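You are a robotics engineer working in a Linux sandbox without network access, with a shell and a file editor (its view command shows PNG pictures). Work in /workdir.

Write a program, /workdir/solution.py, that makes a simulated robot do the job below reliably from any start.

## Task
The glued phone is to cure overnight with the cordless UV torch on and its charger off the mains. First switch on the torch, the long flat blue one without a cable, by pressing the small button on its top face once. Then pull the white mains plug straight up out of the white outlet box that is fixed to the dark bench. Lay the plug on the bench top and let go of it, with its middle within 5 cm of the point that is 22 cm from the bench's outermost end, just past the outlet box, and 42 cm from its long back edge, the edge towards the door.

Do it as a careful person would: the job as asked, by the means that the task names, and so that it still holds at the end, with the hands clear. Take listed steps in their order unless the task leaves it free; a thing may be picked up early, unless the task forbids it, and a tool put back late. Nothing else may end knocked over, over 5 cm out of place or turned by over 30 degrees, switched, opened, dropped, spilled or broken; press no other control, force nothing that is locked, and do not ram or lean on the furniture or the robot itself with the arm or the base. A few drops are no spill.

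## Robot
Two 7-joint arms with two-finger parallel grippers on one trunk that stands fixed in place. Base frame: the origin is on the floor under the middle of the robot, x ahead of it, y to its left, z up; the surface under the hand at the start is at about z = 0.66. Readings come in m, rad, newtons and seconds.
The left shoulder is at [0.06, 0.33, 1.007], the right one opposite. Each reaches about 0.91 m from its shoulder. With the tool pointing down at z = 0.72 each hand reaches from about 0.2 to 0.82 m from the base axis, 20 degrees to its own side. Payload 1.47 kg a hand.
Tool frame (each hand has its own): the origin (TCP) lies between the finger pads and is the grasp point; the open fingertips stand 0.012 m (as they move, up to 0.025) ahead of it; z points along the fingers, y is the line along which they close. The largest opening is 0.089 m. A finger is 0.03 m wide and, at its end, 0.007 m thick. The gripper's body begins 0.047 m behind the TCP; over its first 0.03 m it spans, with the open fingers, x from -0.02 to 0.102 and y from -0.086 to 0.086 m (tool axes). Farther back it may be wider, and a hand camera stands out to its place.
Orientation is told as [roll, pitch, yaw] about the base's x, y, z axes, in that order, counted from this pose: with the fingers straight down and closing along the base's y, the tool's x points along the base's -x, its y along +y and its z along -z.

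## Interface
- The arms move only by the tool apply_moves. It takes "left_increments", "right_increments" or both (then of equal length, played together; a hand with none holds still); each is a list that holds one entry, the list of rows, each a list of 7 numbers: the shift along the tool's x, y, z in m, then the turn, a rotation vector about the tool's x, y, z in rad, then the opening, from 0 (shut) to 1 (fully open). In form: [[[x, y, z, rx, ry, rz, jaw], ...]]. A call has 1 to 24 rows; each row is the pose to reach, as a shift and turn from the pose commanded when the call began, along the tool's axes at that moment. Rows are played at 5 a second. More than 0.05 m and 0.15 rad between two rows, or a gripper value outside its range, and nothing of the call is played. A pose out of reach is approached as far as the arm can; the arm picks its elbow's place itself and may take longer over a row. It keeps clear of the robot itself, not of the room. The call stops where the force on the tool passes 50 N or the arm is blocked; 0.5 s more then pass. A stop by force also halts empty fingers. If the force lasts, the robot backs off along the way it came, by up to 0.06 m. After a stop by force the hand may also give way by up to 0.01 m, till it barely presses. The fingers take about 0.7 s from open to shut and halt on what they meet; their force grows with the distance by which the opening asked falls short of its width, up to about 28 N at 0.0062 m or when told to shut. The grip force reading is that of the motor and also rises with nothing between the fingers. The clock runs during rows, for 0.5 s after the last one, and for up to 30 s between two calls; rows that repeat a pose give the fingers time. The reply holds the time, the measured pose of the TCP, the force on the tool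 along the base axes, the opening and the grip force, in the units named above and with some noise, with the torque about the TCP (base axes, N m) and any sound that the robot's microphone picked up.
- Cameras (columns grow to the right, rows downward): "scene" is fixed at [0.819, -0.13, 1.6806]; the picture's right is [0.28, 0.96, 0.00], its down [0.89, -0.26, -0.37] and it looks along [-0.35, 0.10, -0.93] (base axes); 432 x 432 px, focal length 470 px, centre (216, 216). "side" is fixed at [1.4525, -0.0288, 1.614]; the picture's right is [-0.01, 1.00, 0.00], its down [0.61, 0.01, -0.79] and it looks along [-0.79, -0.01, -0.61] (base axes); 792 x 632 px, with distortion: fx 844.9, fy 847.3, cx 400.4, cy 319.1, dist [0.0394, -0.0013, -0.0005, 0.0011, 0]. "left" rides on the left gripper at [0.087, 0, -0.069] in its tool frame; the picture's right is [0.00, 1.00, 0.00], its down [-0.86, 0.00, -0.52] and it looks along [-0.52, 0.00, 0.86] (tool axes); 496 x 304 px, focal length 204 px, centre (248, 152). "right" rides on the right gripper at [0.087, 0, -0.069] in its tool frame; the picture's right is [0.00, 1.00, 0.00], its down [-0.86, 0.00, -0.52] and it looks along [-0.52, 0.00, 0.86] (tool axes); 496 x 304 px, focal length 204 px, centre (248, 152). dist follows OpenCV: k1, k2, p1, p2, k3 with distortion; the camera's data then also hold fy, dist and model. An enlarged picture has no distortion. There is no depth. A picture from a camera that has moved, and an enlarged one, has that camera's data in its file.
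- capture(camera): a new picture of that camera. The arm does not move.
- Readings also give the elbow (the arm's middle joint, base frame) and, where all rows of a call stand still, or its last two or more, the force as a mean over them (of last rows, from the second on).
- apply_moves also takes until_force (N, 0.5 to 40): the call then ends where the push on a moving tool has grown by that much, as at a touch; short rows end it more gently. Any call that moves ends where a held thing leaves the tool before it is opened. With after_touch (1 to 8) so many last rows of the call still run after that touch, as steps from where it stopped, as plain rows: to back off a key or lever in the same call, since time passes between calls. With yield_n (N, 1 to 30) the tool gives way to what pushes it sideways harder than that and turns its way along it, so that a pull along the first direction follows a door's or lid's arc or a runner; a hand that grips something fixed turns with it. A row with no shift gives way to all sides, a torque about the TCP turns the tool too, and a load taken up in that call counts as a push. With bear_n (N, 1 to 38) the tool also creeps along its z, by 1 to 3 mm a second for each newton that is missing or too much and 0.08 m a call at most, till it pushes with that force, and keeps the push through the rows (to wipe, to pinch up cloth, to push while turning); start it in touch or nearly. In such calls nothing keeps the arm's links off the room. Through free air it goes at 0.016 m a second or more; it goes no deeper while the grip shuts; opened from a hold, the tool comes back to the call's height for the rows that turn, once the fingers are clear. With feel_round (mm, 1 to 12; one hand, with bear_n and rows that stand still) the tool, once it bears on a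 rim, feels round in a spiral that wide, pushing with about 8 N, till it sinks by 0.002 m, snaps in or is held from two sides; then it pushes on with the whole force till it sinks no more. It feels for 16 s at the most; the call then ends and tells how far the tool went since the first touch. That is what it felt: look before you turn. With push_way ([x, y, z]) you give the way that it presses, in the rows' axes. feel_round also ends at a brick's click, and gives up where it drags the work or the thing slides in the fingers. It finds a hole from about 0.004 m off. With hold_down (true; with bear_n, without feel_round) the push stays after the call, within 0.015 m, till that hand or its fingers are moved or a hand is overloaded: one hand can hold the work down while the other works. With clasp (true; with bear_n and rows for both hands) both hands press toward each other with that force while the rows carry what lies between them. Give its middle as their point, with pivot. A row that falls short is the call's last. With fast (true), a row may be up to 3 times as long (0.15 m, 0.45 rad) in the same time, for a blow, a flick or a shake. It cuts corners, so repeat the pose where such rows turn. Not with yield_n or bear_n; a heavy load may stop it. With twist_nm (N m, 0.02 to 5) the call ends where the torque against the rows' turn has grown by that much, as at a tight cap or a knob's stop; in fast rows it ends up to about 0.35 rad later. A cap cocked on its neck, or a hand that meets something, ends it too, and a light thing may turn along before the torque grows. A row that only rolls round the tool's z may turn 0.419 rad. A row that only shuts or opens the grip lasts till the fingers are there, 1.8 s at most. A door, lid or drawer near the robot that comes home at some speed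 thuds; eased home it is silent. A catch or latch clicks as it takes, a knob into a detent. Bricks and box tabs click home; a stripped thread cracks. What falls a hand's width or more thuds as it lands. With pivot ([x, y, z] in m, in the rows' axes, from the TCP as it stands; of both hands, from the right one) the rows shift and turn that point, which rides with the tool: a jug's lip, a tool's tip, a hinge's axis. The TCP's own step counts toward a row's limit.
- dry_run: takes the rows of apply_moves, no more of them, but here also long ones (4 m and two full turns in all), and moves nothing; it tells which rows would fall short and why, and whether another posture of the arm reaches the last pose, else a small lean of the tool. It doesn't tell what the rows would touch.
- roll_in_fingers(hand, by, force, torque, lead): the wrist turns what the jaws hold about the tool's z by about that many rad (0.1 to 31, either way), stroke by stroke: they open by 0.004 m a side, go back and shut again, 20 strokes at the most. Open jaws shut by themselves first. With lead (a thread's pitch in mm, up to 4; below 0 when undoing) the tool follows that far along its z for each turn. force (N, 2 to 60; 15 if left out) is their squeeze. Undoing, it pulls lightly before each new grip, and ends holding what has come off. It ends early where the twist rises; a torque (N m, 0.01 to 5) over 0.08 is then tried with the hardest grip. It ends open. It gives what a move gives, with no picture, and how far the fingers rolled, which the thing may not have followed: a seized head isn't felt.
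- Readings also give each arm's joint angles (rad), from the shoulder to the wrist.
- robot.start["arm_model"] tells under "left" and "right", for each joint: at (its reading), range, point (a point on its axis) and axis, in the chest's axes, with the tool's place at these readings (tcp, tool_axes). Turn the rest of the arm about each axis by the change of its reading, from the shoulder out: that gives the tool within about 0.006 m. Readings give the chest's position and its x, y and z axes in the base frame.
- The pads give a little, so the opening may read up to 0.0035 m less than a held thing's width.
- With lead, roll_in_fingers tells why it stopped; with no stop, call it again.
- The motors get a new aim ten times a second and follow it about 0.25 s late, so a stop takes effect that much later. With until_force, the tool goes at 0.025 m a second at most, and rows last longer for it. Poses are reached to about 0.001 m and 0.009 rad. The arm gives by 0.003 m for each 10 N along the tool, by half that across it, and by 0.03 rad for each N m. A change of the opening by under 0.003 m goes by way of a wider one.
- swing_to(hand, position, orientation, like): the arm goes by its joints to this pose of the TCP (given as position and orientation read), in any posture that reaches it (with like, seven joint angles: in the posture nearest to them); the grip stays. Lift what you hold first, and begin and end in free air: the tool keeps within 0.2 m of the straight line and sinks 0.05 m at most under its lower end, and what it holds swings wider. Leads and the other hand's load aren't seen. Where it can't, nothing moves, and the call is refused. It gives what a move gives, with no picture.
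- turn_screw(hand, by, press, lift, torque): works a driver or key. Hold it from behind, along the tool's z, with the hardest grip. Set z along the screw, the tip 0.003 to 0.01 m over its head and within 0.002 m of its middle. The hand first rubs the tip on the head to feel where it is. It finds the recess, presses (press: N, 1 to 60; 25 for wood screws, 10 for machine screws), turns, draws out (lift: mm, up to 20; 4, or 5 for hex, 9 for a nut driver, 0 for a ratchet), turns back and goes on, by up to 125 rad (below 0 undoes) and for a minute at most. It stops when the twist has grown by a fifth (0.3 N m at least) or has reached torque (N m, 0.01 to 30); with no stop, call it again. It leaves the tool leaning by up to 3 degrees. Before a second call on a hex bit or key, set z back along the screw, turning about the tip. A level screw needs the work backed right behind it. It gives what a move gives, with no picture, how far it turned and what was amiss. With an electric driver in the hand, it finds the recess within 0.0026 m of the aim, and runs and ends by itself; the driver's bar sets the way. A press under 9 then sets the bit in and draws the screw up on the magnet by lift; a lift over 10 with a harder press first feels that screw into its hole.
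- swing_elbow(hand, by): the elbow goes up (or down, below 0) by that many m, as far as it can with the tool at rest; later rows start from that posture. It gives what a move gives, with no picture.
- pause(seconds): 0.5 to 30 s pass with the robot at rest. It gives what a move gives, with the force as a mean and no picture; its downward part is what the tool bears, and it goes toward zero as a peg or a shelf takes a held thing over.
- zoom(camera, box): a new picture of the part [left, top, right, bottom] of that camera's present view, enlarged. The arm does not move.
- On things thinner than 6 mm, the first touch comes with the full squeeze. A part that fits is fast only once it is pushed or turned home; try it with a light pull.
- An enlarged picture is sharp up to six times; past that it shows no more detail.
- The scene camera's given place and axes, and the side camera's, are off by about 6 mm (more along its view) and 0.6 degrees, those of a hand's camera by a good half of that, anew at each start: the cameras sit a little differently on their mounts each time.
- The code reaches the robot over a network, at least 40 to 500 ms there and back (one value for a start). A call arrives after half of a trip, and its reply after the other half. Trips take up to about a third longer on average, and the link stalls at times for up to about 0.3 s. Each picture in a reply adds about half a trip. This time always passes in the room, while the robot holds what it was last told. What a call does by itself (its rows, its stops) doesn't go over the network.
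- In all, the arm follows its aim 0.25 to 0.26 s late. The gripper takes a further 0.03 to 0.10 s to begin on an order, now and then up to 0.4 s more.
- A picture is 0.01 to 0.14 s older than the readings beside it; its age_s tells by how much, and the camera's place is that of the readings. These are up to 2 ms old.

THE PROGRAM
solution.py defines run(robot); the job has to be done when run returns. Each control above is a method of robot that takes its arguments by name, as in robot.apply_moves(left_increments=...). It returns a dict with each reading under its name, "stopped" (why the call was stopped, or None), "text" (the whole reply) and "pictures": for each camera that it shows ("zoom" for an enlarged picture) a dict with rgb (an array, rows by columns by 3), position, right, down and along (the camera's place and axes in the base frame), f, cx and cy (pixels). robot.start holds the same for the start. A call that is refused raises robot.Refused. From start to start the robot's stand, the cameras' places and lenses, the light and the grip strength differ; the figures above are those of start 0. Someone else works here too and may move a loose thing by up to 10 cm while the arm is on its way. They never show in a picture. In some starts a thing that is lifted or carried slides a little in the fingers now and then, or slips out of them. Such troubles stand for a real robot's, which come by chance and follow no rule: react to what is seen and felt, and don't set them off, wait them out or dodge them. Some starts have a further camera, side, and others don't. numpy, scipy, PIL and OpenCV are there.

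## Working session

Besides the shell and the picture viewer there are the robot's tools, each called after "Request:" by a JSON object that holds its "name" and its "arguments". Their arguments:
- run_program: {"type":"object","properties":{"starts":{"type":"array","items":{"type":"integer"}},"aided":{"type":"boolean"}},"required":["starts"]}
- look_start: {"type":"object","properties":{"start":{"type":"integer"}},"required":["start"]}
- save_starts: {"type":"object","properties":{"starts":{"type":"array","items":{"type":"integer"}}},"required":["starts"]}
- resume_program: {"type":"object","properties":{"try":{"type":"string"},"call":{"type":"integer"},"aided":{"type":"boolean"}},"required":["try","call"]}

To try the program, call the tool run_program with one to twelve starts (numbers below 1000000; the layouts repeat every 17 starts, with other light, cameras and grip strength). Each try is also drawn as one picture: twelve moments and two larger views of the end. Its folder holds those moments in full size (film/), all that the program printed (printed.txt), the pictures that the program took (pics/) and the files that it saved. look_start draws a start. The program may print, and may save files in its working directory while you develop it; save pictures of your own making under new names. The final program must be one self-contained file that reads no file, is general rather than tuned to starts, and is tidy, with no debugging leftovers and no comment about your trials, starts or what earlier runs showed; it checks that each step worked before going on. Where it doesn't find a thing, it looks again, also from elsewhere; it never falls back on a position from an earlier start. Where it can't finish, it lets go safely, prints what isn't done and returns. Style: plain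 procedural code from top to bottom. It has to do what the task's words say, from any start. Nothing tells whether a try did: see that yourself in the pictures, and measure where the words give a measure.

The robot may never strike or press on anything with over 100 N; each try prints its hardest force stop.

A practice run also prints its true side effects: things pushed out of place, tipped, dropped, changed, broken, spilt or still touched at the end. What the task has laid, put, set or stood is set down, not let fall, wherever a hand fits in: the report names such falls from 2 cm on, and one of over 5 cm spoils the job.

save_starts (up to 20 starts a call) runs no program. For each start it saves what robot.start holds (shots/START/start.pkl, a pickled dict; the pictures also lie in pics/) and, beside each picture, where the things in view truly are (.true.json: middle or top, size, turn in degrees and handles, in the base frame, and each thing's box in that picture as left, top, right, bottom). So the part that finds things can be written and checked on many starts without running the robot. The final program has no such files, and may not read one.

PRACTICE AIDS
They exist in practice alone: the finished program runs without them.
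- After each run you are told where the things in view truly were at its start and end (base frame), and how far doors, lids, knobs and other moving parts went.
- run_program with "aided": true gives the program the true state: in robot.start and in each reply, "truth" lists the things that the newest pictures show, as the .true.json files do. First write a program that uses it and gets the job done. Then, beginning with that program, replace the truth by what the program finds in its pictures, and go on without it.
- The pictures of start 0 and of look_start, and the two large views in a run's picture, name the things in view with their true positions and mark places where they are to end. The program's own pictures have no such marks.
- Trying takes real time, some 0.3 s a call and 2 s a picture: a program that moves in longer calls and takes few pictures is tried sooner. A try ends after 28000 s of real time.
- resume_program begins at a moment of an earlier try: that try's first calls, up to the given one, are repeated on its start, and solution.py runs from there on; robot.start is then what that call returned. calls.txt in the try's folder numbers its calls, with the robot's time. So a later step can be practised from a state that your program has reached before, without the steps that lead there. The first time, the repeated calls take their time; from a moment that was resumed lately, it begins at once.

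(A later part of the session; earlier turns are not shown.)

```bash
cd /workdir && cp v5.py solution.py && cat -n v5.py
```

```text
     1	"""Switches on the UV torch, then pulls the charger's mains plug and stands it on the bench."""
     2	import re
     3	
     4	import cv2
     5	import numpy as np
     6	from scipy import ndimage
     7	from scipy.spatial.transform import Rotation
     8	
     9	UP = np.array([0.0, 0.0, 1.0])
    10	DOWN = np.diag([-1.0, 1.0, -1.0])  # the tool's axes with the fingers straight down
    11	OPEN, AROUND_PLUG, SHUT = 1.0, 0.7, 0.0
    12	FROM_END, FROM_BACK = 0.22, 0.42  # where the task wants the plug
    13	PLUG_LENGTH, PLUG_WIDTH, PLUG_BODY, PLUG_PINS = 0.04, 0.036, 0.024, 0.019  # the last two are heights
    14	CAMERA_PLACE, CAMERA_TILT = np.array([0.087, 0.0, -0.069]), 0.54  # of a hand's camera, in the tool's frame
    15	LOOK_HEIGHT = 1.06  # a little above the shoulders
    16	
    17	NOW = {}  # the newest readings
    18	AIM = {}  # for each hand: the position, axes and opening last commanded
    19	HEARD = []  # every sound that the microphone has picked up
    20	
    21	
    22	class NotDone(Exception):
    23	    """A step cannot be finished."""
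    24	
    25	
    26	# ---------------------------------------------------------------- moving
    27	
    28	def heading(angle):
    29	    return np.array([np.cos(angle), np.sin(angle), 0.0])
    30	
    31	
    32	def apart(first, second):
    33	    return np.linalg.norm((first - second)[:2])
    34	
    35	
    36	def about_up(angle):
    37	    return Rotation.from_rotvec(angle * UP).as_matrix()
    38	
    39	
    40	def tool_axes(yaw=0.0, pitch=0.0):
    41	    return Rotation.from_euler("yz", [pitch, yaw]).as_matrix() @ DOWN
    42	
    43	
    44	def yaw_of(axes):
    45	    return np.arctan2(-axes[0, 1], axes[1, 1])
    46	
    47	
    48	def measured(hand):
    49	    return np.array(NOW[hand + "_position"]), Rotation.from_euler("xyz", NOW[hand + "_orientation"]).as_matrix() @ DOWN
    50	
    51	
    52	def play(robot, hand, poses, **options):
    53	    """Plays up to 24 poses (position, axes, opening) and tells whether the hand came through."""
    54	    origin, frame, _ = AIM[hand]
    55	    rows = [[*(frame.T @ (position - origin)).tolist(), *Rotation.from_matrix(frame.T @ axes).as_rotvec().tolist(), float(opening)]
    56	            for position, axes, opening in poses]
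    57	    NOW.update(robot.apply_moves(**{hand + "_increments": [rows]}, **options))
    58	    HEARD.extend(re.findall(r"\w+", " ".join(re.findall(r"heard:(.*)", NOW["text"]))))
    59	    if NOW["stopped"] and "changed by as much" not in NOW["stopped"] or "reach" in NOW["text"] or "thud" in NOW["text"]: print("!", np.round(NOW[hand + "_position"], 3), [l[:60] for l in NOW["text"].split("\n") if not l.startswith(("left", "right_", "right j", "chest", "time"))])  # DEBUG
    60	    through = not NOW["stopped"] and "out of reach" not in NOW["text"]
    61	    AIM[hand] = poses[-1] if through else (*measured(hand), poses[-1][2])
    62	    return through
    63	
    64	
    65	def wrist_turn(robot, hand, turn):
    66	    """Of the ways round to the same yaw, the one that keeps the wrist within its range."""
    67	    model = robot.start["arm_model"][hand]
    68	    sense = -np.sign(np.dot(model["axis"][6], np.array(model["tool_axes"])[:, 2]))
    69	    return min(turn + 2 * np.pi * np.arange(-2, 3), key=lambda way: abs(NOW[hand + "_joint angles"][6] + sense * way))
    70	
    71	
    72	def move(robot, hand, position, axes=None, opening=None, step=0.03, **options):
    73	    """Goes in a straight line, step metres a row, and tells whether the hand came through."""
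    74	    origin, frame, before = AIM[hand]
    75	    axes = frame if axes is None else axes
    76	    turn = yaw_of(axes) - yaw_of(frame)
    77	    turn = wrist_turn(robot, hand, turn) if np.cos(turn) < 0.95 else np.arcsin(np.sin(turn))
    78	    lean = Rotation.from_matrix(about_up(-turn) @ axes @ frame.T).as_rotvec()
    79	    count = int(np.ceil(max(np.linalg.norm(position - origin) / step, (abs(turn) + np.linalg.norm(lean)) / min(0.12, 6 * step), 1)))
    80	    poses = [(origin + share * (position - origin), about_up(share * turn) @ Rotation.from_rotvec(share * lean).as_matrix() @ frame,
    81	              before if opening is None else opening) for share in np.arange(1, count + 1) / count]
    82	    return all(play(robot, hand, poses[first:first + 24], **options) for first in range(0, count, 24))
    83	
    84	
    85	def shift(robot, hand, by, step=0.01, **options):
    86	    return move(robot, hand, AIM[hand][0] + by, step=step, **options)
    87	
    88	
    89	def steady_force(robot, hand, by=0.0):
    90	    """The mean force on the tool at rest, after a small shift if one is given."""
    91	    position, axes, opening = AIM[hand]
    92	    play(robot, hand, [(position + by, axes, opening)] * 5)
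    93	    return np.array(NOW.get(hand + "_mean force", NOW[hand + "_force"]))
    94	
    95	
    96	def set_fingers(robot, hand, opening, rows):
    97	    position, axes, _ = AIM[hand]
    98	    openings = np.linspace(NOW[hand + "_grip_width"] / 0.089, opening, rows + 1)[1:].clip(0, 1)
    99	    play(robot, hand, [(position, axes, value) for value in [*openings, opening, opening]])
   100	
   101	
   102	def lower_to_touch(robot, hand, depth):
   103	    """Lowers the hand slowly, by depth at most, and tells whether it has come to rest on something."""
   104	    floor = AIM[hand][0][2] - depth
   105	    while AIM[hand][0][2] > floor + 0.001:
   106	        height = AIM[hand][0][2]
   107	        shift(robot, hand, (floor - height) * UP, step=0.0012, until_force=2.5)
   108	        if "left the tool" in NOW["text"]:
   109	            return False
   110	        if height - AIM[hand][0][2] < 0.002:
   111	            return bool(NOW["stopped"])
   112	    return False
   113	
   114	
   115	# ---------------------------------------------------------------- seeing
   116	
   117	def project(picture, points):
   118	    offset = np.asarray(points) - picture["position"]
   119	    depth = np.maximum(offset @ picture["along"], 1e-3)
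   120	    return (picture["cx"] + picture["f"] * (offset @ picture["right"]) / depth,
   121	            picture["cy"] + picture["f"] * (offset @ picture["down"]) / depth)
   122	
   123	
   124	def sample(picture, image, points):
   125	    """What an image of the picture's size holds at a grid of points in the room."""
   126	    u, v = project(picture, points)
   127	    return cv2.remap(image, np.clip(u - 0.5, -9, 9999).astype("f4"), np.clip(v - 0.5, -9, 9999).astype("f4"), cv2.INTER_LINEAR)
   128	
   129	
   130	def take_picture(robot, hand, middle=None, reach=0.08):
   131	    """A picture from a hand's camera, enlarged about middle if that is given; "clear" marks what the fingers don't hide."""
   132	    picture = robot.capture(camera=hand)["pictures"][hand]
   133	    if middle is not None:
   134	        rows, columns = picture["rgb"].shape[:2]
   135	        half = np.clip(reach * picture["f"] / np.linalg.norm(middle - picture["position"]), 26, rows / 2)
   136	        u, v = np.clip(project(picture, middle), half, [columns - half, rows - half])
   137	        picture = robot.zoom(camera=hand, box=[int(u - half), int(v - half), int(u + half), int(v + half)])["pictures"]["zoom"]
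   138	    position, axes = measured(hand)
   139	    inner = NOW[hand + "_grip_width"] / 2 - 0.003
   140	    tip = 0.028 - 0.014 * (NOW[hand + "_grip_width"] / 0.089) ** 2
   141	    clear = np.ones(picture["rgb"].shape[:2], "f4")
   142	    for side in (-1, 1):
   143	        corners = [(x, side * y, z) for x in (-0.018, 0.018)
   144	                   for y, z in ((inner, tip), (inner + 0.013, tip), (inner, -0.047), (inner + 0.05, -0.047))]
   145	        cv2.fillConvexPoly(clear, cv2.convexHull(np.transpose(project(picture, position + corners @ axes.T)).astype("i4")), 0)
   146	    return {**picture, "clear": clear}
   147	
   148	
   149	def top_view(picture, middle, reach, cell):
   150	    """The picture laid on the level plane through middle: rows run along x, columns along y."""
   151	    steps = np.arange(-reach, reach, cell)
   152	    points = middle + np.stack(np.meshgrid(steps, steps, [0.0], indexing="ij"), -1)[:, :, 0]
   153	    return {"middle": middle, "points": points, "cell": cell, "rgb": sample(picture, picture["rgb"].astype("f4") / 255, points),
   154	            "seen": sample(picture, picture["clear"], points) > 0.99}
   155	
   156	
   157	def common_height(first, second, points, heights):
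   158	    """The height at which what the first picture shows at these points agrees best with the second picture."""
   159	    rays = points[np.linspace(0, len(points) - 1, 20000).astype(int)].reshape(100, 200, 3) - first["position"]
   160	    details = []
   161	    for picture in (first, second):
   162	        grey = picture["rgb"].astype("f4").mean(2)
   163	        details.append(np.dstack([ndimage.gaussian_filter(grey, 1) - ndimage.gaussian_filter(grey, 5), picture["clear"]]))
   164	    a = sample(first, details[0], first["position"] + rays)
   165	    scores = []
   166	    for height in heights:
   167	        b = sample(second, details[1], first["position"] + rays * (height - first["position"][2]) / rays[..., 2:])
   168	        both = a[..., 1] * b[..., 1] > 0.99
   169	        p, q = a[both, 0], b[both, 0]
   170	        scores.append(p @ q / np.sqrt((p @ p) * (q @ q) + 1e-9) * (both.mean() > 0.2))
   171	    return heights[np.argmax(scores)]
   172	
   173	
   174	def disc(view, diameter):
   175	    size = 2 * int(diameter / view["cell"] / 2) + 1
   176	    return cv2.getStructuringElement(cv2.MORPH_ELLIPSE, (size, size))
   177	
   178	
   179	def patches(view, mask, thinnest):
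   180	    """The connected parts of a mask that are nowhere thinner than thinnest, each with its bounding rectangle."""
   181	    labels, count = ndimage.label(cv2.morphologyEx(mask.astype("u1"), cv2.MORPH_OPEN, disc(view, thinnest)))
   182	    found = []
   183	    for label in range(1, count + 1):
   184	        points = view["points"][labels == label]
   185	        (x, y), (a, b), angle = cv2.minAreaRect(points[:, :2].astype("f4") * 1000)
   186	        a, b = a / 1000 + view["cell"], b / 1000 + view["cell"]
   187	        found.append({"mask": labels == label, "points": points, "middle": np.array([x / 1000, y / 1000, points[0, 2]]),
   188	                      "length": max(a, b), "width": min(a, b), "angle": np.radians(angle + 90 * (b > a)),
   189	                      "fill": len(points) * view["cell"] ** 2 / (a * b)})
   190	    return found
   191	
   192	
   193	def find_torch(view):
   194	    """The long blue patch; its angle points from its wide end to its narrow end."""
   195	    hue, saturation, value = cv2.split(cv2.cvtColor(cv2.GaussianBlur(view["rgb"], (0, 0), 1), cv2.COLOR_RGB2HSV))
   196	    found = []
   197	    for least in range(194, 216, 3):
   198	        blue = (hue > least) & (hue < least + 30) & (saturation > 0.33) & (value > 0.3) & view["seen"]
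   199	        found += [part for part in patches(view, ndimage.binary_fill_holes(blue), 0.01)
   200	                  if 0.1 < part["length"] < 0.17 and 0.03 < part["width"] < 0.06 and part["fill"] > 0.6]
   201	    if not found:
   202	        return None
   203	    torch = max(found, key=lambda part: np.median(hue[part["mask"]]) + 20 * part["fill"])
   204	    spread = torch["points"] - torch["points"].mean(0)
   205	    axis = np.linalg.eigh(spread.T @ spread)[1][:, 2]
   206	    axis *= np.sign(((spread @ axis) ** 3).sum())
   207	    return {**torch, "angle": np.arctan2(axis[1], axis[0])}
   208	
   209	
   210	def find_button(view):
   211	    """The grey window in the torch's button, with the torch's angle and the side of the torch that it is on."""
   212	    torch = find_torch(view)
   213	    if torch is None:
   214	        return None
   215	    blueness = cv2.GaussianBlur(view["rgb"][..., 2] - view["rgb"][..., 0], (0, 0), 0.0006 / view["cell"])
   216	    blueness /= np.median(blueness[torch["mask"]])
   217	    depth = sum(0.05 * (ndimage.binary_fill_holes(blueness > level) & (blueness <= level)) for level in np.arange(0.1, 0.9, 0.05))
   218	    depth *= cv2.dilate(torch["mask"].astype("u1"), disc(view, 0.006))
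   219	    labels, _ = ndimage.label(depth > 0.4 * depth.max())
   220	    window = view["points"][labels == labels.flat[depth.argmax()]]
   221	    if depth.max() < 0.3 or not 0.003 < np.ptp(window, axis=0).max() < 0.016:
   222	        return None
   223	    side = np.sign((window.mean(0) - torch["points"].mean(0)) @ heading(torch["angle"] + np.pi / 2))
   224	    return {**torch, "middle": window.mean(0), "side": side}
   225	
   226	
   227	def darkness(view):
   228	    """Marks what is as dark as the bench."""
   229	    value = cv2.GaussianBlur(view["rgb"].max(2), (0, 0), 1)
   230	    return view["seen"] & (value < 1.6 * np.percentile(value[view["seen"]], 10))
   231	
   232	
   233	def dark_around(view, part, distance):
   234	    """How much of a ring at that distance around a patch is as dark as the bench."""
   235	    ring = abs(ndimage.distance_transform_edt(~part["mask"]) * view["cell"] - distance) < 0.4 * distance
   236	    return darkness(view)[ring].mean()
   237	
   238	
   239	def find_box(view):
   240	    """The large white square that stands on the dark bench."""
   241	    pale = cv2.GaussianBlur(view["rgb"].min(2), (0, 0), 1)
   242	    found = []
   243	    for share in (0.5, 0.6, 0.7):
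   244	        white = ndimage.binary_fill_holes(view["seen"] & (pale > share * np.percentile(pale[view["seen"]], 99.5)))
   245	        found += [part for part in patches(view, white, 0.045)
   246	                  if 0.075 < part["width"] < 0.14 and part["length"] < 1.35 * part["width"] and part["fill"] > 0.8
   247	                  and dark_around(view, part, 0.02) > 0.45]
   248	    return max(found, key=lambda part: len(part["points"]), default=None)
   249	
   250	
   251	def nearest_side(thing, angle):
   252	    """Of the four sides of a rectangular thing, the angle of the one that faces most nearly along angle."""
   253	    return max(thing["angle"] + np.arange(4) * np.pi / 2, key=lambda side: np.cos(side - angle))
   254	
   255	
   256	def find_outlet(view):
   257	    """The box with the charger's cord, the longest pale line on the bench; its angle is the side that the cord crosses."""
   258	    box = find_box(view)
   259	    if box is None:
   260	        return None
   261	    dark = darkness(view)
   262	    away = ndimage.distance_transform_edt(~box["mask"]) * view["cell"]
   263	    lines = (cv2.morphologyEx(dark.astype("u1"), cv2.MORPH_CLOSE, disc(view, 0.02)) > 0) & ~dark & view["seen"] & (away > 0.008)
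   264	    labels, _ = ndimage.label(lines, np.ones((3, 3)))
   265	    cord = max(np.unique(labels[lines & (away < 0.025)]), key=lambda label: away[labels == label].max(), default=None)
   266	    if cord is None or away[labels == cord].max() < 0.07:
< truncated lines 268-330 >
...ge(view, box, outward):
   330	    """The outermost straight edge of the dark bench that faces roughly outward: its outward normal and its points."""
   331	    labels, _ = ndimage.label(cv2.morphologyEx(darkness(view).astype("u1"), cv2.MORPH_OPEN, disc(view, 0.01)))
   332	    around = np.unique(labels[(labels > 0) & (np.linalg.norm((view["points"] - box)[..., :2], axis=2) < 0.1)])
   333	    if not around.any():
   334	        return None
   335	    bench = labels == max(around, key=lambda label: np.sum(labels == label))
   336	    hull = cv2.fillConvexPoly(np.zeros(bench.shape, "u1"), cv2.convexHull(cv2.findNonZero(bench.astype("u1"))), 1)
   337	    rim = view["points"][bench & ~ndimage.binary_erosion(bench) & ~ndimage.binary_erosion(hull, iterations=3)
   338	                         & ndimage.binary_erosion(view["seen"], iterations=3)]
   339	    edge = rim[:0]
   340	    for angle in outward + np.arange(-0.6, 0.6, 0.005):
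   341	        distances = (rim - box) @ heading(angle)
   342	        counts, borders = np.histogram(distances, np.arange(0.04, 1.0, 0.006))
   343	        if counts.max() > len(edge):
   344	            edge = rim[abs(distances - borders[counts.argmax()] - 0.003) <= 0.003]
   345	    if len(edge) * view["cell"] < 0.12:
   346	        return None
   347	    spread = (edge - edge.mean(0))[:, :2]
   348	    normal = np.append(np.linalg.eigh(spread.T @ spread)[1][:, 0], 0)
   349	    return {"normal": normal * np.sign(normal @ heading(outward)), "points": edge}
   350	
   351	
   352	def stereo_pair(robot, hand, position, axes, baseline):
   353	    """Two pictures from above; the hand ends at position, where it takes the first of them."""
   354	    pictures = []
   355	    for spot in (position + baseline, position):
   356	        move(robot, hand, spot, axes, OPEN)
   357	        pictures.insert(0, take_picture(robot, hand))
   358	    return pictures
   359	
   360	
   361	def sightings(robot, hand, find, pitch):
   362	    """Looks for a thing from one place after another on this hand's side; yields it at the height of its top."""
   363	    own_side = np.array([0.0, 1.0 if hand == "left" else -1.0, 0.0])
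   364	    for ahead, aside in ((0.5, 0.16), (0.57, 0.24), (0.4, 0.1), (0.4, 0.32), (0.57, 0.06)):
   365	        shift(robot, hand, (LOOK_HEIGHT - AIM[hand][0][2]) * UP, step=0.03)
   366	        spot = np.array([ahead, 0.0, LOOK_HEIGHT]) + aside * own_side
   367	        first, second = stereo_pair(robot, hand, spot, tool_axes(0, pitch), 0.1 * own_side)
   368	        view = top_view(first, spot + [0.15, 0, -0.3], 0.4, 0.004)
   369	        level = common_height(first, second, view["points"][view["seen"]], np.arange(0.55, 0.95, 0.003))
   370	        middle = np.array([ahead + 0.15, spot[1], level])
   371	        thing = find(top_view(first, middle, 0.4, 0.002))
   372	        if thing is not None:
   373	            middle[2] = common_height(first, second, thing["points"], level + np.arange(-0.03, 0.08, 0.001))
   374	            thing = find(top_view(first, middle, 0.4, 0.002))
   375	        if thing is not None:
   376	            yield thing
   377	
   378	
   379	# ---------------------------------------------------------------- the torch
   380	
   381	def locate_button(robot, torch):
   382	    """Two looks side by side give the height. The camera's error turns with the hand, so a turned look takes it out."""
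   383	    looks = []
   384	    for turn, aside in ((np.pi / 2, -0.03), (np.pi / 2, 0.03), (0.0, 0.0)):
   385	        axes = tool_axes(torch["angle"] + turn)
   386	        move(robot, "left", torch["middle"] + axes @ [-0.01, aside, -0.12], axes, OPEN)
   387	        picture = take_picture(robot, "left", torch["middle"], 0.09)
   388	        button = find_button(top_view(picture, torch["middle"], 0.11, 0.0005))
   389	        if button is None:
   390	            return None
   391	        looks.append((picture["position"], button["middle"] - picture["position"], np.exp(1j * yaw_of(measured("left")[1]))))
   392	    (origin, ray, turned), (beside, other_ray, _), (last, last_ray, straight) = looks
   393	    share, other_share = np.linalg.lstsq(np.transpose([ray, -other_ray]), beside - origin, rcond=None)[0]
   394	    first = (origin + share * ray + beside + other_share * other_ray) / 2
   395	    second = last + last_ray * (first[2] - last[2]) / last_ray[2]
   396	    if abs(turned - straight) < 1 or np.linalg.norm(first - second) > 0.025 or abs(first[2] - torch["middle"][2]) > 0.035:
   397	        return None
   398	    error = straight * complex(*(first - second)[:2]) / (turned - straight)
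   399	    return {**button, "middle": second - [error.real, error.imag, 0]}
   400	
   401	
   402	def still_in_place(robot, torch):
   403	    """Whether the torch is still where it was seen, as far as the fingers leave it in view."""
   404	    picture = take_picture(robot, "left")
   405	    points = torch["points"][None, ::5]
   406	    red, _, blue = sample(picture, picture["rgb"].astype("f4"), points)[sample(picture, picture["clear"], points) > 0.99].T
   407	    return len(red) > 0 and np.mean(blue > 1.4 * red) > 0.7
   408	
   409	
   410	def press_button(robot, button):
   411	    """Presses once, in small steps, with a corner of the shut fingertips, so that they stay clear of the phone."""
   412	    axes = tool_axes(button["angle"], 0.09)
   413	    corner = axes @ [-0.012, 0.007 * button["side"], 0.025]
   414	    touching = button["middle"] + about_up(button["angle"]) @ [0.003, 0.0035 * button["side"], 0] - corner
   415	    clicks = HEARD.count("click")
   416	    move(robot, "left", touching + 0.06 * UP, axes, SHUT, step=0.015)
   417	    unloaded, push = steady_force(robot, "left")[2], 0.0
   418	    if move(robot, "left", touching + 0.025 * UP, step=0.004, until_force=4) and still_in_place(robot, button):
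   419	        while push < (3 if HEARD.count("click") > clicks else 6) and AIM["left"][0][2] > touching[2] - 0.025 and not NOW["stopped"]:
   420	            push = steady_force(robot, "left", -(0.0015 if push < 0.6 else 0.0005) * UP)[2] - unloaded
   421	    print("push", round(push, 1), end=" ")  # DEBUG
   422	    shift(robot, "left", 0.02 * UP, step=0.003)
   423	    shift(robot, "left", 0.08 * UP, step=0.02)
   424	
   425	
   426	def switch_on_torch(robot):
   427	    """Each click of the button switches the torch over; gives the button's place once the torch is on."""
   428	    for torch in sightings(robot, "left", find_torch, 0.0):
   429	        button = locate_button(robot, torch)
   430	        if button is not None:
   431	            press_button(robot, button)
   432	            if HEARD.count("click") % 2:
   433	                return button["middle"]
   434	    raise NotDone("the torch's button was not found or did not click")
   435	
   436	
   437	# ---------------------------------------------------------------- the plug
   438	
   439	def find_target(robot, box, inside):
   440	    """The point on the bench top that the task names, measured from the bench's end and back edges."""
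   441	    back = nearest_side(box, 0.0)  # the long edge on the far side, where the door is
   442	    end = max((back - np.pi / 2, back + np.pi / 2), key=lambda angle: heading(angle) @ (box["middle"] - inside))
   443	    for behind, above, pitch in ((0.07, 0.27, -0.3), (0.12, 0.24, -0.45), (0.17, 0.3, -0.35)):
   444	        pictures = stereo_pair(robot, "right", box["middle"] - behind * heading(back) + above * UP, tool_axes(back, pitch), -0.1 * heading(end))
   445	        middle = box["middle"] + 0.15 * heading(back) - 0.03 * UP
   446	        edge = find_edge(top_view(pictures[0], middle, 0.4, 0.002), box["middle"], end)
   447	        if edge is None:
   448	            continue
   449	        band = np.concatenate([edge["points"] + offset * edge["normal"] for offset in np.arange(-0.01, 0.011, 0.002)])
   450	        middle[2] = common_height(*pictures, band, middle[2] + np.arange(-0.05, 0.03, 0.001))
   451	        targets = []
   452	        for picture in pictures:
   453	            edges = [find_edge(top_view(picture, middle, 0.4, 0.002), box["middle"], outward) for outward in (end, back)]
   454	            if all(edges) and abs(edges[0]["normal"] @ edges[1]["normal"]) < 0.06:
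   455	                offsets = [edge["points"].mean(0) @ edge["normal"] - inward for edge, inward in zip(edges, (FROM_END, FROM_BACK))]
   456	                targets.append(np.linalg.solve([edges[0]["normal"], edges[1]["normal"], UP], [*offsets, middle[2]]))
   457	        print("targets", np.round(targets, 3).tolist()[:1])  # DEBUG
   458	        if len(targets) == 2 and np.linalg.norm(targets[0] - targets[1]) < 0.015:
   459	            return np.mean(targets, axis=0)
   460	    return None
   461	
   462	
   463	def survey_corner(robot, inside):
   464	    """Gives the outlet box and the target; inside is a point that lies farther from the bench's end than the box."""
   465	    for box in sightings(robot, "right", find_outlet, -0.3):
   466	        target = find_target(robot, box, inside)
   467	        if target is not None:
   468	            return box, target
   469	    raise NotDone("the outlet box or the bench's edges were not found")
   470	
   471	
   472	def locate_plug(robot, box, target, likely, cord):
   473	    """Looks straight down for the plug, where it is likely to be and then round about, until it is seen right below."""
   474	    on_box, on_bench = box["middle"] + PLUG_BODY * UP, target[2] + PLUG_BODY + PLUG_PINS
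   475	    axes = tool_axes(box["angle"], CAMERA_TILT)
   476	    spots = [likely] + [likely + 0.06 * heading(angle) for angle in np.arange(4) * np.pi / 2]
   477	    for look in range(7):
   478	        spot = np.append(spots[min(look, len(spots) - 1)][:2], on_box[2])
   479	        move(robot, "right", spot + 0.21 * UP - axes @ CAMERA_PLACE, axes, OPEN)
   480	        picture = take_picture(robot, "right")
   481	        found = (plugs_on_box(top_view(picture, on_box, 0.11, 0.001), cord)
   482	                 + plugs_on_bench(top_view(picture, np.append(spot[:2], on_bench), 0.16, 0.001), cord))
   483	        plug = min(found, default=None, key=lambda part: apart(part["middle"], spot)
   484	                   + 2 * abs(part["length"] - PLUG_LENGTH) + 2 * abs(part["width"] - PLUG_WIDTH))
   485	        print(plug and (plug["middle"].round(3).tolist(), round(np.degrees(plug["angle"])), (1000 * (plug["grasp"] - plug["middle"]))[:2].round().tolist()))  # DEBUG
   486	        if plug is not None and apart(plug["middle"], spot) < 0.035:
   487	            return plug
   488	        if plug is not None:
   489	            spots.insert(look + 1, plug["middle"])
   490	    raise NotDone("the plug was not found")
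   491	
   492	
   493	def holds_plug():
   494	    return 0.018 < NOW["right_grip_width"] < 0.05
   495	
   496	
   497	def pull_plug(robot, plug):
   498	    """Grips the plug by its sides, with the camera away from the cord, and pulls it straight up until it is free."""
   499	    lean = 0.0 if plug["seated"] else 0.3  # a loose plug may lie where only a leaning hand reaches
   500	    move(robot, "right", plug["grasp"] + 0.045 * UP, tool_axes(plug["angle"], lean), AROUND_PLUG, step=0.008)
   501	    if not lower_to_touch(robot, "right", 0.085):
   502	        return False
   503	    shift(robot, "right", 0.0045 * UP, step=0.002)  # the fingertips come forward as they shut
   504	    set_fingers(robot, "right", SHUT, 8)
   505	    if not holds_plug():
   506	        return False
   507	    across = AIM["right"][1][:, 1]
   508	    for _ in range(3):
   509	        push = steady_force(robot, "right") @ across
   510	        if abs(push) < 2:
   511	            break
   512	        shift(robot, "right", 0.00015 * push * across)
   513	    for lift in (PLUG_PINS + 0.009, 0.006, 0.006):
   514	        shift(robot, "right", lift * UP, step=0.002)
   515	        if steady_force(robot, "right")[2] > -4:
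   516	            return holds_plug()
   517	    return False
   518	
   519	
   520	def carry_plug(robot, spot, turn):
   521	    """Carries the plug low to above spot while turning it; lifts it a little where it catches."""
   522	    axes = about_up(turn) @ AIM["right"][1]
   523	    for _ in range(4):
   524	        if move(robot, "right", np.append(spot[:2], AIM["right"][0][2]), axes, step=0.005, until_force=6):
   525	            return
   526	        steady_force(robot, "right")
   527	        if not holds_plug():
   528	            return
   529	        shift(robot, "right", 0.008 * UP, step=0.002)
   530	
   531	
   532	def let_go(robot):
   533	    """Sets down what the right hand holds, opens it slowly and takes it up and clear."""
   534	    if holds_plug():
   535	        touched = lower_to_touch(robot, "right", 0.12)
   536	        print("down", touched, NOW["right_grip_width"], NOW["right_position"][2])  # DEBUG
   537	    if holds_plug():
   538	        set_fingers(robot, "right", AROUND_PLUG, 10)
   539	    shift(robot, "right", 0.06 * UP)
   540	    set_fingers(robot, "right", OPEN, 1)
   541	
   542	
   543	def move_plug(robot, box, target):
   544	    """Brings the plug from the outlet to the target, and picks it up again until it is seen lying there."""
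   545	    trailing = box["angle"] + 0.95 * np.sign(np.cross(target - box["middle"], heading(box["angle"]))[2])  # a slack cord doesn't tip it
   546	    plug = locate_plug(robot, box, target, box["middle"], box["angle"])
   547	    for _ in range(5):
   548	        if pull_plug(robot, plug):
   549	            turn = trailing - plug["angle"]
   550	            carry_plug(robot, target + about_up(turn) @ (plug["grasp"] - plug["middle"]), turn)
   551	        let_go(robot)
   552	        plug = locate_plug(robot, box, target, AIM["right"][0], yaw_of(AIM["right"][1]))
   553	        if apart(plug["middle"], target) < 0.026:
   554	            return
   555	    raise NotDone("the plug did not get there in five attempts")
   556	
   557	
   558	def run(robot):
   559	    NOW.update(robot.start)
   560	    for hand in ("left", "right"):
   561	        AIM[hand] = (*measured(hand), OPEN)
   562	    undone = "the torch is not on, and the plug is still in the outlet"
   563	    try:
   564	        button = switch_on_torch(robot)
   565	        undone = "the torch is on, but the plug is still in the outlet"
   566	        move(robot, "left", np.array([0.35, 0.3, LOOK_HEIGHT]), tool_axes(), OPEN)
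   567	        box, target = survey_corner(robot, button)
   568	        undone = "the torch is on, but the plug was not seen lying at its place on the bench"
   569	        move_plug(robot, box, target)
   570	        print("Done: the torch is on, and the plug lies at its place on the bench.")
   571	    except (NotDone, robot.Refused) as reason:
   572	        print(f"Not done: {undone} ({reason}).")
   573	        let_go(robot)
```

```bash
cd /workdir && cat harness.py probe.py rep.py && ls && ls runs | tail -30
```

```text
import sys
s=open(sys.argv[1]).read()
s=s[:s.index('def run(robot)')]+'''
def truth(robot):
    r=robot.capture(camera="right"); t=[t for t in r["truth"] if t["name"]=="charger plug"]
    return t and (t[0]["centre"],t[0]["yaw"],t[0]["tilt"])
def run(robot):
    NOW.update(robot.start)
    for hand in ("left", "right"):
        AIM[hand] = (*measured(hand), OPEN)
    rng=np.random.default_rng(int(robot.start["pictures"]["right"]["rgb"].sum()))
    move(robot, "left", np.array([0.35, 0.3, LOOK_HEIGHT]), tool_axes(), OPEN)
    box, target = survey_corner(robot, np.array([0.5,0.2,0.8]))
    trailing = box["angle"] + 0.95
    plug = locate_plug(robot, box, target, box["middle"], box["angle"])
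    for k in range(3):
        if not pull_plug(robot, plug): print("NO GRIP")
        elif MODE=="move":
            while True:
                a,r=rng.uniform(0,6.28),rng.uniform(0.035,0.1); p=target+r*heading(a); d=p-box["middle"]
                if d[1]>0.078 and p[0]-target[0]>-0.02-0.2*(target[1]-p[1]) and p[1]-target[1]<0.075: break
            carry_plug(robot, p, trailing+rng.uniform(-0.4,0.3)-plug["angle"]); let_go(robot)
        else:
            share=rng.uniform(0.1,1) if k==0 else 1.0
            p0=AIM["right"][0]; 
            if k: shift(robot,"right",0.015*UP)
            carry_plug(robot, p0+share*(target-p0), box["angle"]+share*0.95-plug["angle"]); set_fingers(robot,"right",0.55,1); print("dropped",round(share,2)); let_go(robot)
        plug = locate_plug(robot, box, target, target if MODE=="move" else AIM["right"][0], yaw_of(AIM["right"][1]))
        print("  T",truth(robot))
    if pull_plug(robot, plug): carry_plug(robot, target+about_up(trailing-plug["angle"])@(plug["grasp"]-plug["middle"]), trailing-plug["angle"])
    let_go(robot); plug = locate_plug(robot, box, target, target, trailing); print("  T",truth(robot))
MODE=%r
''' % sys.argv[2]
open('solution.py','w').write(s)
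import sys
s=open(sys.argv[1]).read()
s=s[:s.index('def run(robot)')]+'''
def truth(robot):
    r=robot.capture(camera="right"); t=[t for t in r["truth"] if t["name"]=="charger plug"]
    return t and (t[0]["centre"],t[0]["yaw"],t[0]["tilt"])
def run(robot):
    NOW.update(robot.start)
    for hand in ("left", "right"):
        AIM[hand] = (*measured(hand), SHUT if 0.018<NOW[hand+"_grip_width"]<0.045 else NOW[hand+"_grip_width"]/0.089 if NOW[hand+"_grip_width"]<0.088 else 1.0)
'''+''.join('    '+l+'\n' for l in sys.stdin.read().split('\n'))
open('solution.py','w').write(s)
import sys,glob,re
for d in sorted(glob.glob(f'/workdir/runs/{sys.argv[1]}_start*'),key=lambda d:int(d.split('start')[1])):
    print(d.split('/')[-1]); 
    for l in open(d+'/printed.txt'):
        if len(sys.argv)<3 or re.match(sys.argv[2],l): print('   ',l.rstrip()[:200])
collect.py
edit1.py
edit2.py
edit3.py
edit4.py
edit5.py
harness.py
head.py
head2.py
mont.py
off.py
pics
probe.py
rep.py
runs
see.py
shots
solution.py
start0
t1.py
t10.py
t11.py
t12.py
t13.py
t14.py
t15.py
t16.py
t17.py
t18.py
t19.py
t2.py
t3.py
t4.py
t5.py
t6.py
t7.py
t8.py
t9.py
tab.py
util.py
v1.py
v2.py
v3.py
v4.py
v5.py
017_start207
017_start208
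017_start209
017_start210
017_start211
017_start212
018_start211
019_start211
020_start211
021_start211
022_start211
023_start105
023_start201
023_start202
023_start203
023_start207
023_start208
024_start105
024_start204
024_start205
024_start206
024_start207
024_start210
025_start211
026_start207
027_start202
027_start204
027_start205
027_start206
027_start208
```

```bash
cd /workdir && sed -n 262,332p v5.py; python rep.py 027 | cut -c1-220 | head -80
```

```text
    away = ndimage.distance_transform_edt(~box["mask"]) * view["cell"]
    lines = (cv2.morphologyEx(dark.astype("u1"), cv2.MORPH_CLOSE, disc(view, 0.02)) > 0) & ~dark & view["seen"] & (away > 0.008)
    labels, _ = ndimage.label(lines, np.ones((3, 3)))
    cord = max(np.unique(labels[lines & (away < 0.025)]), key=lambda label: away[labels == label].max(), default=None)
    if cord is None or away[labels == cord].max() < 0.07:
        return None
    root = view["points"][(labels == cord) & (away < 0.025)].mean(0) - box["middle"]
    return {**box, "angle": nearest_side(box, np.arctan2(root[1], root[0]))}


def plugs_on_box(view, cord):
    """The cream blocks on the box in the view's middle, each with the angle of its side that is nearest to cord."""
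    box = find_box(view)
    if box is None or apart(box["middle"], view["middle"]) > 0.04:
        return []
    rgb = cv2.GaussianBlur(view["rgb"], (0, 0), 0.001 / view["cell"])
    tint = 1 - 2 * rgb[..., 2] / (rgb[..., 0] + rgb[..., 1] + 1e-6)
    face = cv2.erode(box["mask"].astype("u1"), disc(view, 0.008)) > 0
    white = np.percentile(tint[face], 25)
    cream = cv2.erode(np.where(face, tint, white), disc(view, 0.024)).max()
    parts = [part for part in patches(view, face & (tint > 0.4 * white + 0.6 * cream), 0.02)
             if cream > white + 0.025 and 0.028 < part["width"] and part["length"] < 0.065]
    socket = rgb[strips(view, box["middle"], 0, (-0.02, 0.02), (0, 0.02))].max(1)
    if not parts and socket.min() > 0.42 * np.median(socket):
        parts = [box]  # glare can bleach the plug, but it still hides the socket's holes
    found = []
    for part in parts:
        seated = apart(part["middle"], box["middle"]) < 0.008
        found.append({**part, "angle": nearest_side(box if seated else part, cord), "grasp": part["middle"], "seated": seated})
    return found


def strips(view, middle, angle, along, across):
    """Marks the cells whose offset from middle along that angle, and distance to either side, lie within these limits."""
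    offset = view["points"] - middle
    ahead, aside = offset @ heading(angle), abs(offset @ heading(angle + np.pi / 2))
    return (along[0] < ahead) & (ahead < along[1]) & (across[0] <= aside) & (aside < across[1])


def free_grasp(view, middle, angle):
    """The spot near a loose plug's middle from which both fingers come down on bare bench."""
    taken = ~darkness(view)
    spots = [middle + about_up(angle) @ [ahead, aside, 0] for ahead in np.arange(-0.012, 0.013, 0.004) for aside in (-0.005, 0, 0.005)]
    return min(spots, key=lambda spot: taken[strips(view, spot, angle, (-0.021, 0.019), (0.029, 0.046))].mean() + 2 * apart(spot, middle))


def plugs_on_bench(view, cord):
    """The cream blocks of the plug's size on the dark bench, each with the angle of the side that its cord comes out of."""
    pale = cv2.GaussianBlur(view["rgb"].min(2), (0, 0), 1)
    low, high = np.percentile(pale[view["seen"]], [10, 99.5])
    found = []
    for share in (0.3, 0.45, 0.6, 0.75):
        white = view["seen"] & (pale > low + share * (high - low))
        for part in patches(view, white, 0.018):
            red, _, blue = view["rgb"][part["mask"]].mean(0)
            if not (0.022 < part["width"] and 0.033 < part["length"] < 0.06 and part["fill"] > 0.75 and red > 0.85 * blue
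                    and apart(part["middle"], view["middle"]) < 0.125 and dark_around(view, part, 0.014) > 0.45):
                continue
            stubs = {side: white[strips(view, part["middle"], side, (0.023, 0.031), (0, 0.004))].mean()
                     - white[strips(view, part["middle"], side, (0.023, 0.031), (0.009, 0.015))].mean()
                     for side in part["angle"] + np.arange(4) * np.pi / 2}
            angle = max(stubs, key=lambda side: stubs[side] + 0.5 * np.cos(side - cord))
            if stubs[angle] > 0.15:
                found.append({**part, "angle": angle, "grasp": free_grasp(view, part["middle"], angle), "seated": False})
    return found


def find_edge(view, box, outward):
    """The outermost straight edge of the dark bench that faces roughly outward: its outward normal and its points."""
    labels, _ = ndimage.label(cv2.morphologyEx(darkness(view).astype("u1"), cv2.MORPH_OPEN, disc(view, 0.01)))
    around = np.unique(labels[(labels > 0) & (np.linalg.norm((view["points"] - box)[..., :2], axis=2) < 0.1)])
027_start202
    (1.2, 0.025) (0, 0, -22, 0) (3, -3, -21, 2) (16, -19, -30, 1)
    (0.95, 0) (-13, -17, -38, 15) (-3, -30, -38, 3) (-1, -38, -43, 3)
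    (1.2, 0) (-14, -33, -21, 18) (5, -56, -50, 8) (5, -56, -50, 8)
027_start204
    (0.95, 0) (0, -1, -36, 0) (13, -23, -34, 4) (8, -30, -37, 3)
    (0.95, 0.025) (-13, -19, -31, 20) (-4, -31, -38, 3) (-1, -38, -42, 2)
    (1.2, 0) (-13, -33, -20, 18) (5, -56, -50, 8) (5, -56, -50, 8)
027_start205
    (1.45, 0) (0, 0, -7, 7) (17, -14, -21, 0) (24, -36, -39, 4)
027_start206
    (1.45, 0) (0, 0, -7, 2) (19, -13, -20, 0) (16, -27, -28, 1)
027_start208
    (1.2, 0.045) (1, 3, -22, 24) (1, 1, -21, 5) (1, -11, -19, 29)
    (1.45, 0) (-3, -7, -7, 13) (0, 0, -19, 2) (0, 4, -15, 1)
    (0.95, 0) (3, 3, -35, 2) (1, -2, -23, 2) (0, -7, -27, 1)
    ! [ 0.632 -0.144  0.866] ['stopped in row 2 (right hand): the held thing left the tool;']
    ! [ 0.628 -0.137  0.827] ['stopped in row 12 (right hand): the held thing left the tool']
    (1.2, 0) (9, -3, -23, 0) (26, -9, -29, 0) (12, -2, -22, 2)
```

```bash
cd /workdir && ls runs/027_start202 && cat runs/027_start202/calls.txt | head -80 | cut -c1-200; for f in runs/027_start202/*.py; do echo $f; tail -45 $f; done
```

```text
calls.txt
film
film.png
pics
printed.txt
solution.py
1 2.1 s apply_moves
2 2.2 s capture
3 7.7 s apply_moves
4 9.0 s apply_moves
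5 13.4 s apply_moves
6 18.9 s apply_moves
7 23.3 s apply_moves
8 24.6 s apply_moves
9 25.8 s apply_moves
10 28.9 s apply_moves
11 30.6 s apply_moves
12 31.4 s apply_moves
13 33.1 s apply_moves
14 36.8 s apply_moves
15 38.4 s apply_moves
16 43.9 s apply_moves
17 45.0 s apply_moves
18 46.7 s apply_moves
19 48.5 s apply_moves
20 51.0 s apply_moves
21 52.2 s apply_moves
22 52.4 s capture
23 56.3 s apply_moves
24 56.5 s capture
25 59.8 s apply_moves
26 61.0 s apply_moves
27 62.7 s apply_moves
28 62.8 s capture
29 64.2 s apply_moves
30 68.6 s apply_moves
31 70.3 s apply_moves
32 74.2 s apply_moves
33 78.4 s apply_moves
34 80.1 s apply_moves
35 83.2 s apply_moves
36 84.6 s apply_moves
37 84.7 s capture
38 89.6 s apply_moves
39 89.8 s capture
40 94.3 s apply_moves
41 95.6 s apply_moves
42 97.2 s apply_moves
43 97.5 s capture
44 98.8 s apply_moves
45 103.3 s apply_moves
46 104.9 s apply_moves
47 108.0 s apply_moves
48 113.3 s apply_moves
49 114.9 s apply_moves
50 118.0 s apply_moves
51 119.3 s apply_moves
52 119.5 s capture
53 123.5 s apply_moves
54 123.6 s capture
55 128.8 s apply_moves
56 130.0 s apply_moves
57 131.9 s apply_moves
58 132.0 s capture
59 133.4 s apply_moves
60 138.4 s apply_moves
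runs/027_start202/solution.py
def move_plug(robot, box, target):
    """Brings the plug from the outlet to the target, and picks it up again until it is seen lying there."""
    trailing = box["angle"] + 0.95 * np.sign(np.cross(target - box["middle"], heading(box["angle"]))[2])  # a slack cord doesn't tip it
    plug = locate_plug(robot, box, target, box["middle"], box["angle"])
    for _ in range(5):
        if pull_plug(robot, plug):
            turn = trailing - plug["angle"]
            carry_plug(robot, target + about_up(turn) @ (plug["grasp"] - plug["middle"]), turn)
        let_go(robot)
        plug = locate_plug(robot, box, target, AIM["right"][0], yaw_of(AIM["right"][1]))
        if apart(plug["middle"], target) < 0.026:
            return
    raise NotDone("the plug did not get there in five attempts")



def truth(robot):
    r=robot.capture(camera="right"); t=[t for t in r["truth"] if t["name"]=="charger plug"]
    return t and (t[0]["centre"],t[0]["yaw"],t[0]["tilt"])
def run(robot):
    NOW.update(robot.start)
    for hand in ("left", "right"):
        AIM[hand] = (*measured(hand), SHUT if 0.018<NOW[hand+"_grip_width"]<0.045 else NOW[hand+"_grip_width"]/0.089 if NOW[hand+"_grip_width"]<0.088 else 1.0)
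    move(robot, "left", np.array([0.35, 0.3, LOOK_HEIGHT]), tool_axes(), OPEN)
    P=np.array([t for t in robot.capture(camera="scene")["truth"] if t["name"]=="charger plug"][0]["centre"]); P[2]=0.823
    target=P+[-0.077,0.111,-0.063]
    move(robot,"right",P+[-0.1,0,0.15],tool_axes(np.pi),OPEN)
    pull_plug(robot,{"grasp":P,"angle":np.pi,"seated":True})
    rng=np.random.default_rng(int(robot.start["pictures"]["right"]["rgb"].sum()))
    V=[(0.95,0),(1.2,0),(1.45,0),(0.95,0.025),(1.2,0.025),(1.2,0.045)]
    def rel():
        c,y,tl=truth(robot); return (round(1000*(c[0]-target[0])),round(1000*(c[1]-target[1])),int(y),tl)
    for k in rng.permutation(len(V)):
        turn,over=V[k]; d=(target-P)*[1,1,0]; d=np.array([-0.3,0.95,0])
        move(robot,"right",np.append((target+over*d)[:2],AIM["right"][0][2]),tool_axes(np.pi+turn),step=0.008)
        move(robot,"right",np.append((target+over*d)[:2],0.816),step=0.008)
        if over: move(robot,"right",np.append(target[:2],0.812),step=0.005)
        lower_to_touch(robot,"right",0.03); a=rel()
        set_fingers(robot,"right",0.95,12); b=rel()
        set_fingers(robot,"right",SHUT,10); shift(robot,"right",0.005*UP,step=0.002); set_fingers(robot,"right",0.95,1); c=rel()
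        shift(robot,"right",-0.005*UP,step=0.002); set_fingers(robot,"right",SHUT,10)
        print(V[k],a,b,c)
        if not holds_plug(): break
        shift(robot,"right",0.047*UP); move(robot,"right",np.append(P[:2]+[-0.01,0.015],AIM["right"][0][2]),tool_axes(np.pi+0.1),step=0.012)
    
```

```bash
cd /workdir && ls runs/017_start201 runs/017_start201/film runs/017_start201/pics | head -70
```

```text
runs/017_start201:
calls.txt
film
film.png
pics
printed.txt
solution.py

runs/017_start201/film:
00_0s.png
01_16s.png
02_22s.png
03_34s.png
04_47s.png
05_52s.png
06_63s.png
07_71s.png
08_89s.png
09_101s.png
10_109s.png
11_122s.png

runs/017_start201/pics:
000_left.json
000_left.png
000_right.json
000_right.png
000_scene.json
000_scene.png
000_side.json
000_side.png
003_left.json
003_left.png
005_left.json
005_left.png
008_left.json
008_left.png
009_zoom.json
009_zoom.png
011_left.json
011_left.png
012_zoom.json
012_zoom.png
015_left.json
015_left.png
016_zoom.json
016_zoom.png
021_left.json
021_left.png
050_right.json
050_right.png
052_right.json
052_right.png
054_right.json
054_right.png
057_right.json
057_right.png
061_right.json
061_right.png
062_zoom.json
062_zoom.png
087_right.json
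087_right.png
088_zoom.json
088_zoom.png
```

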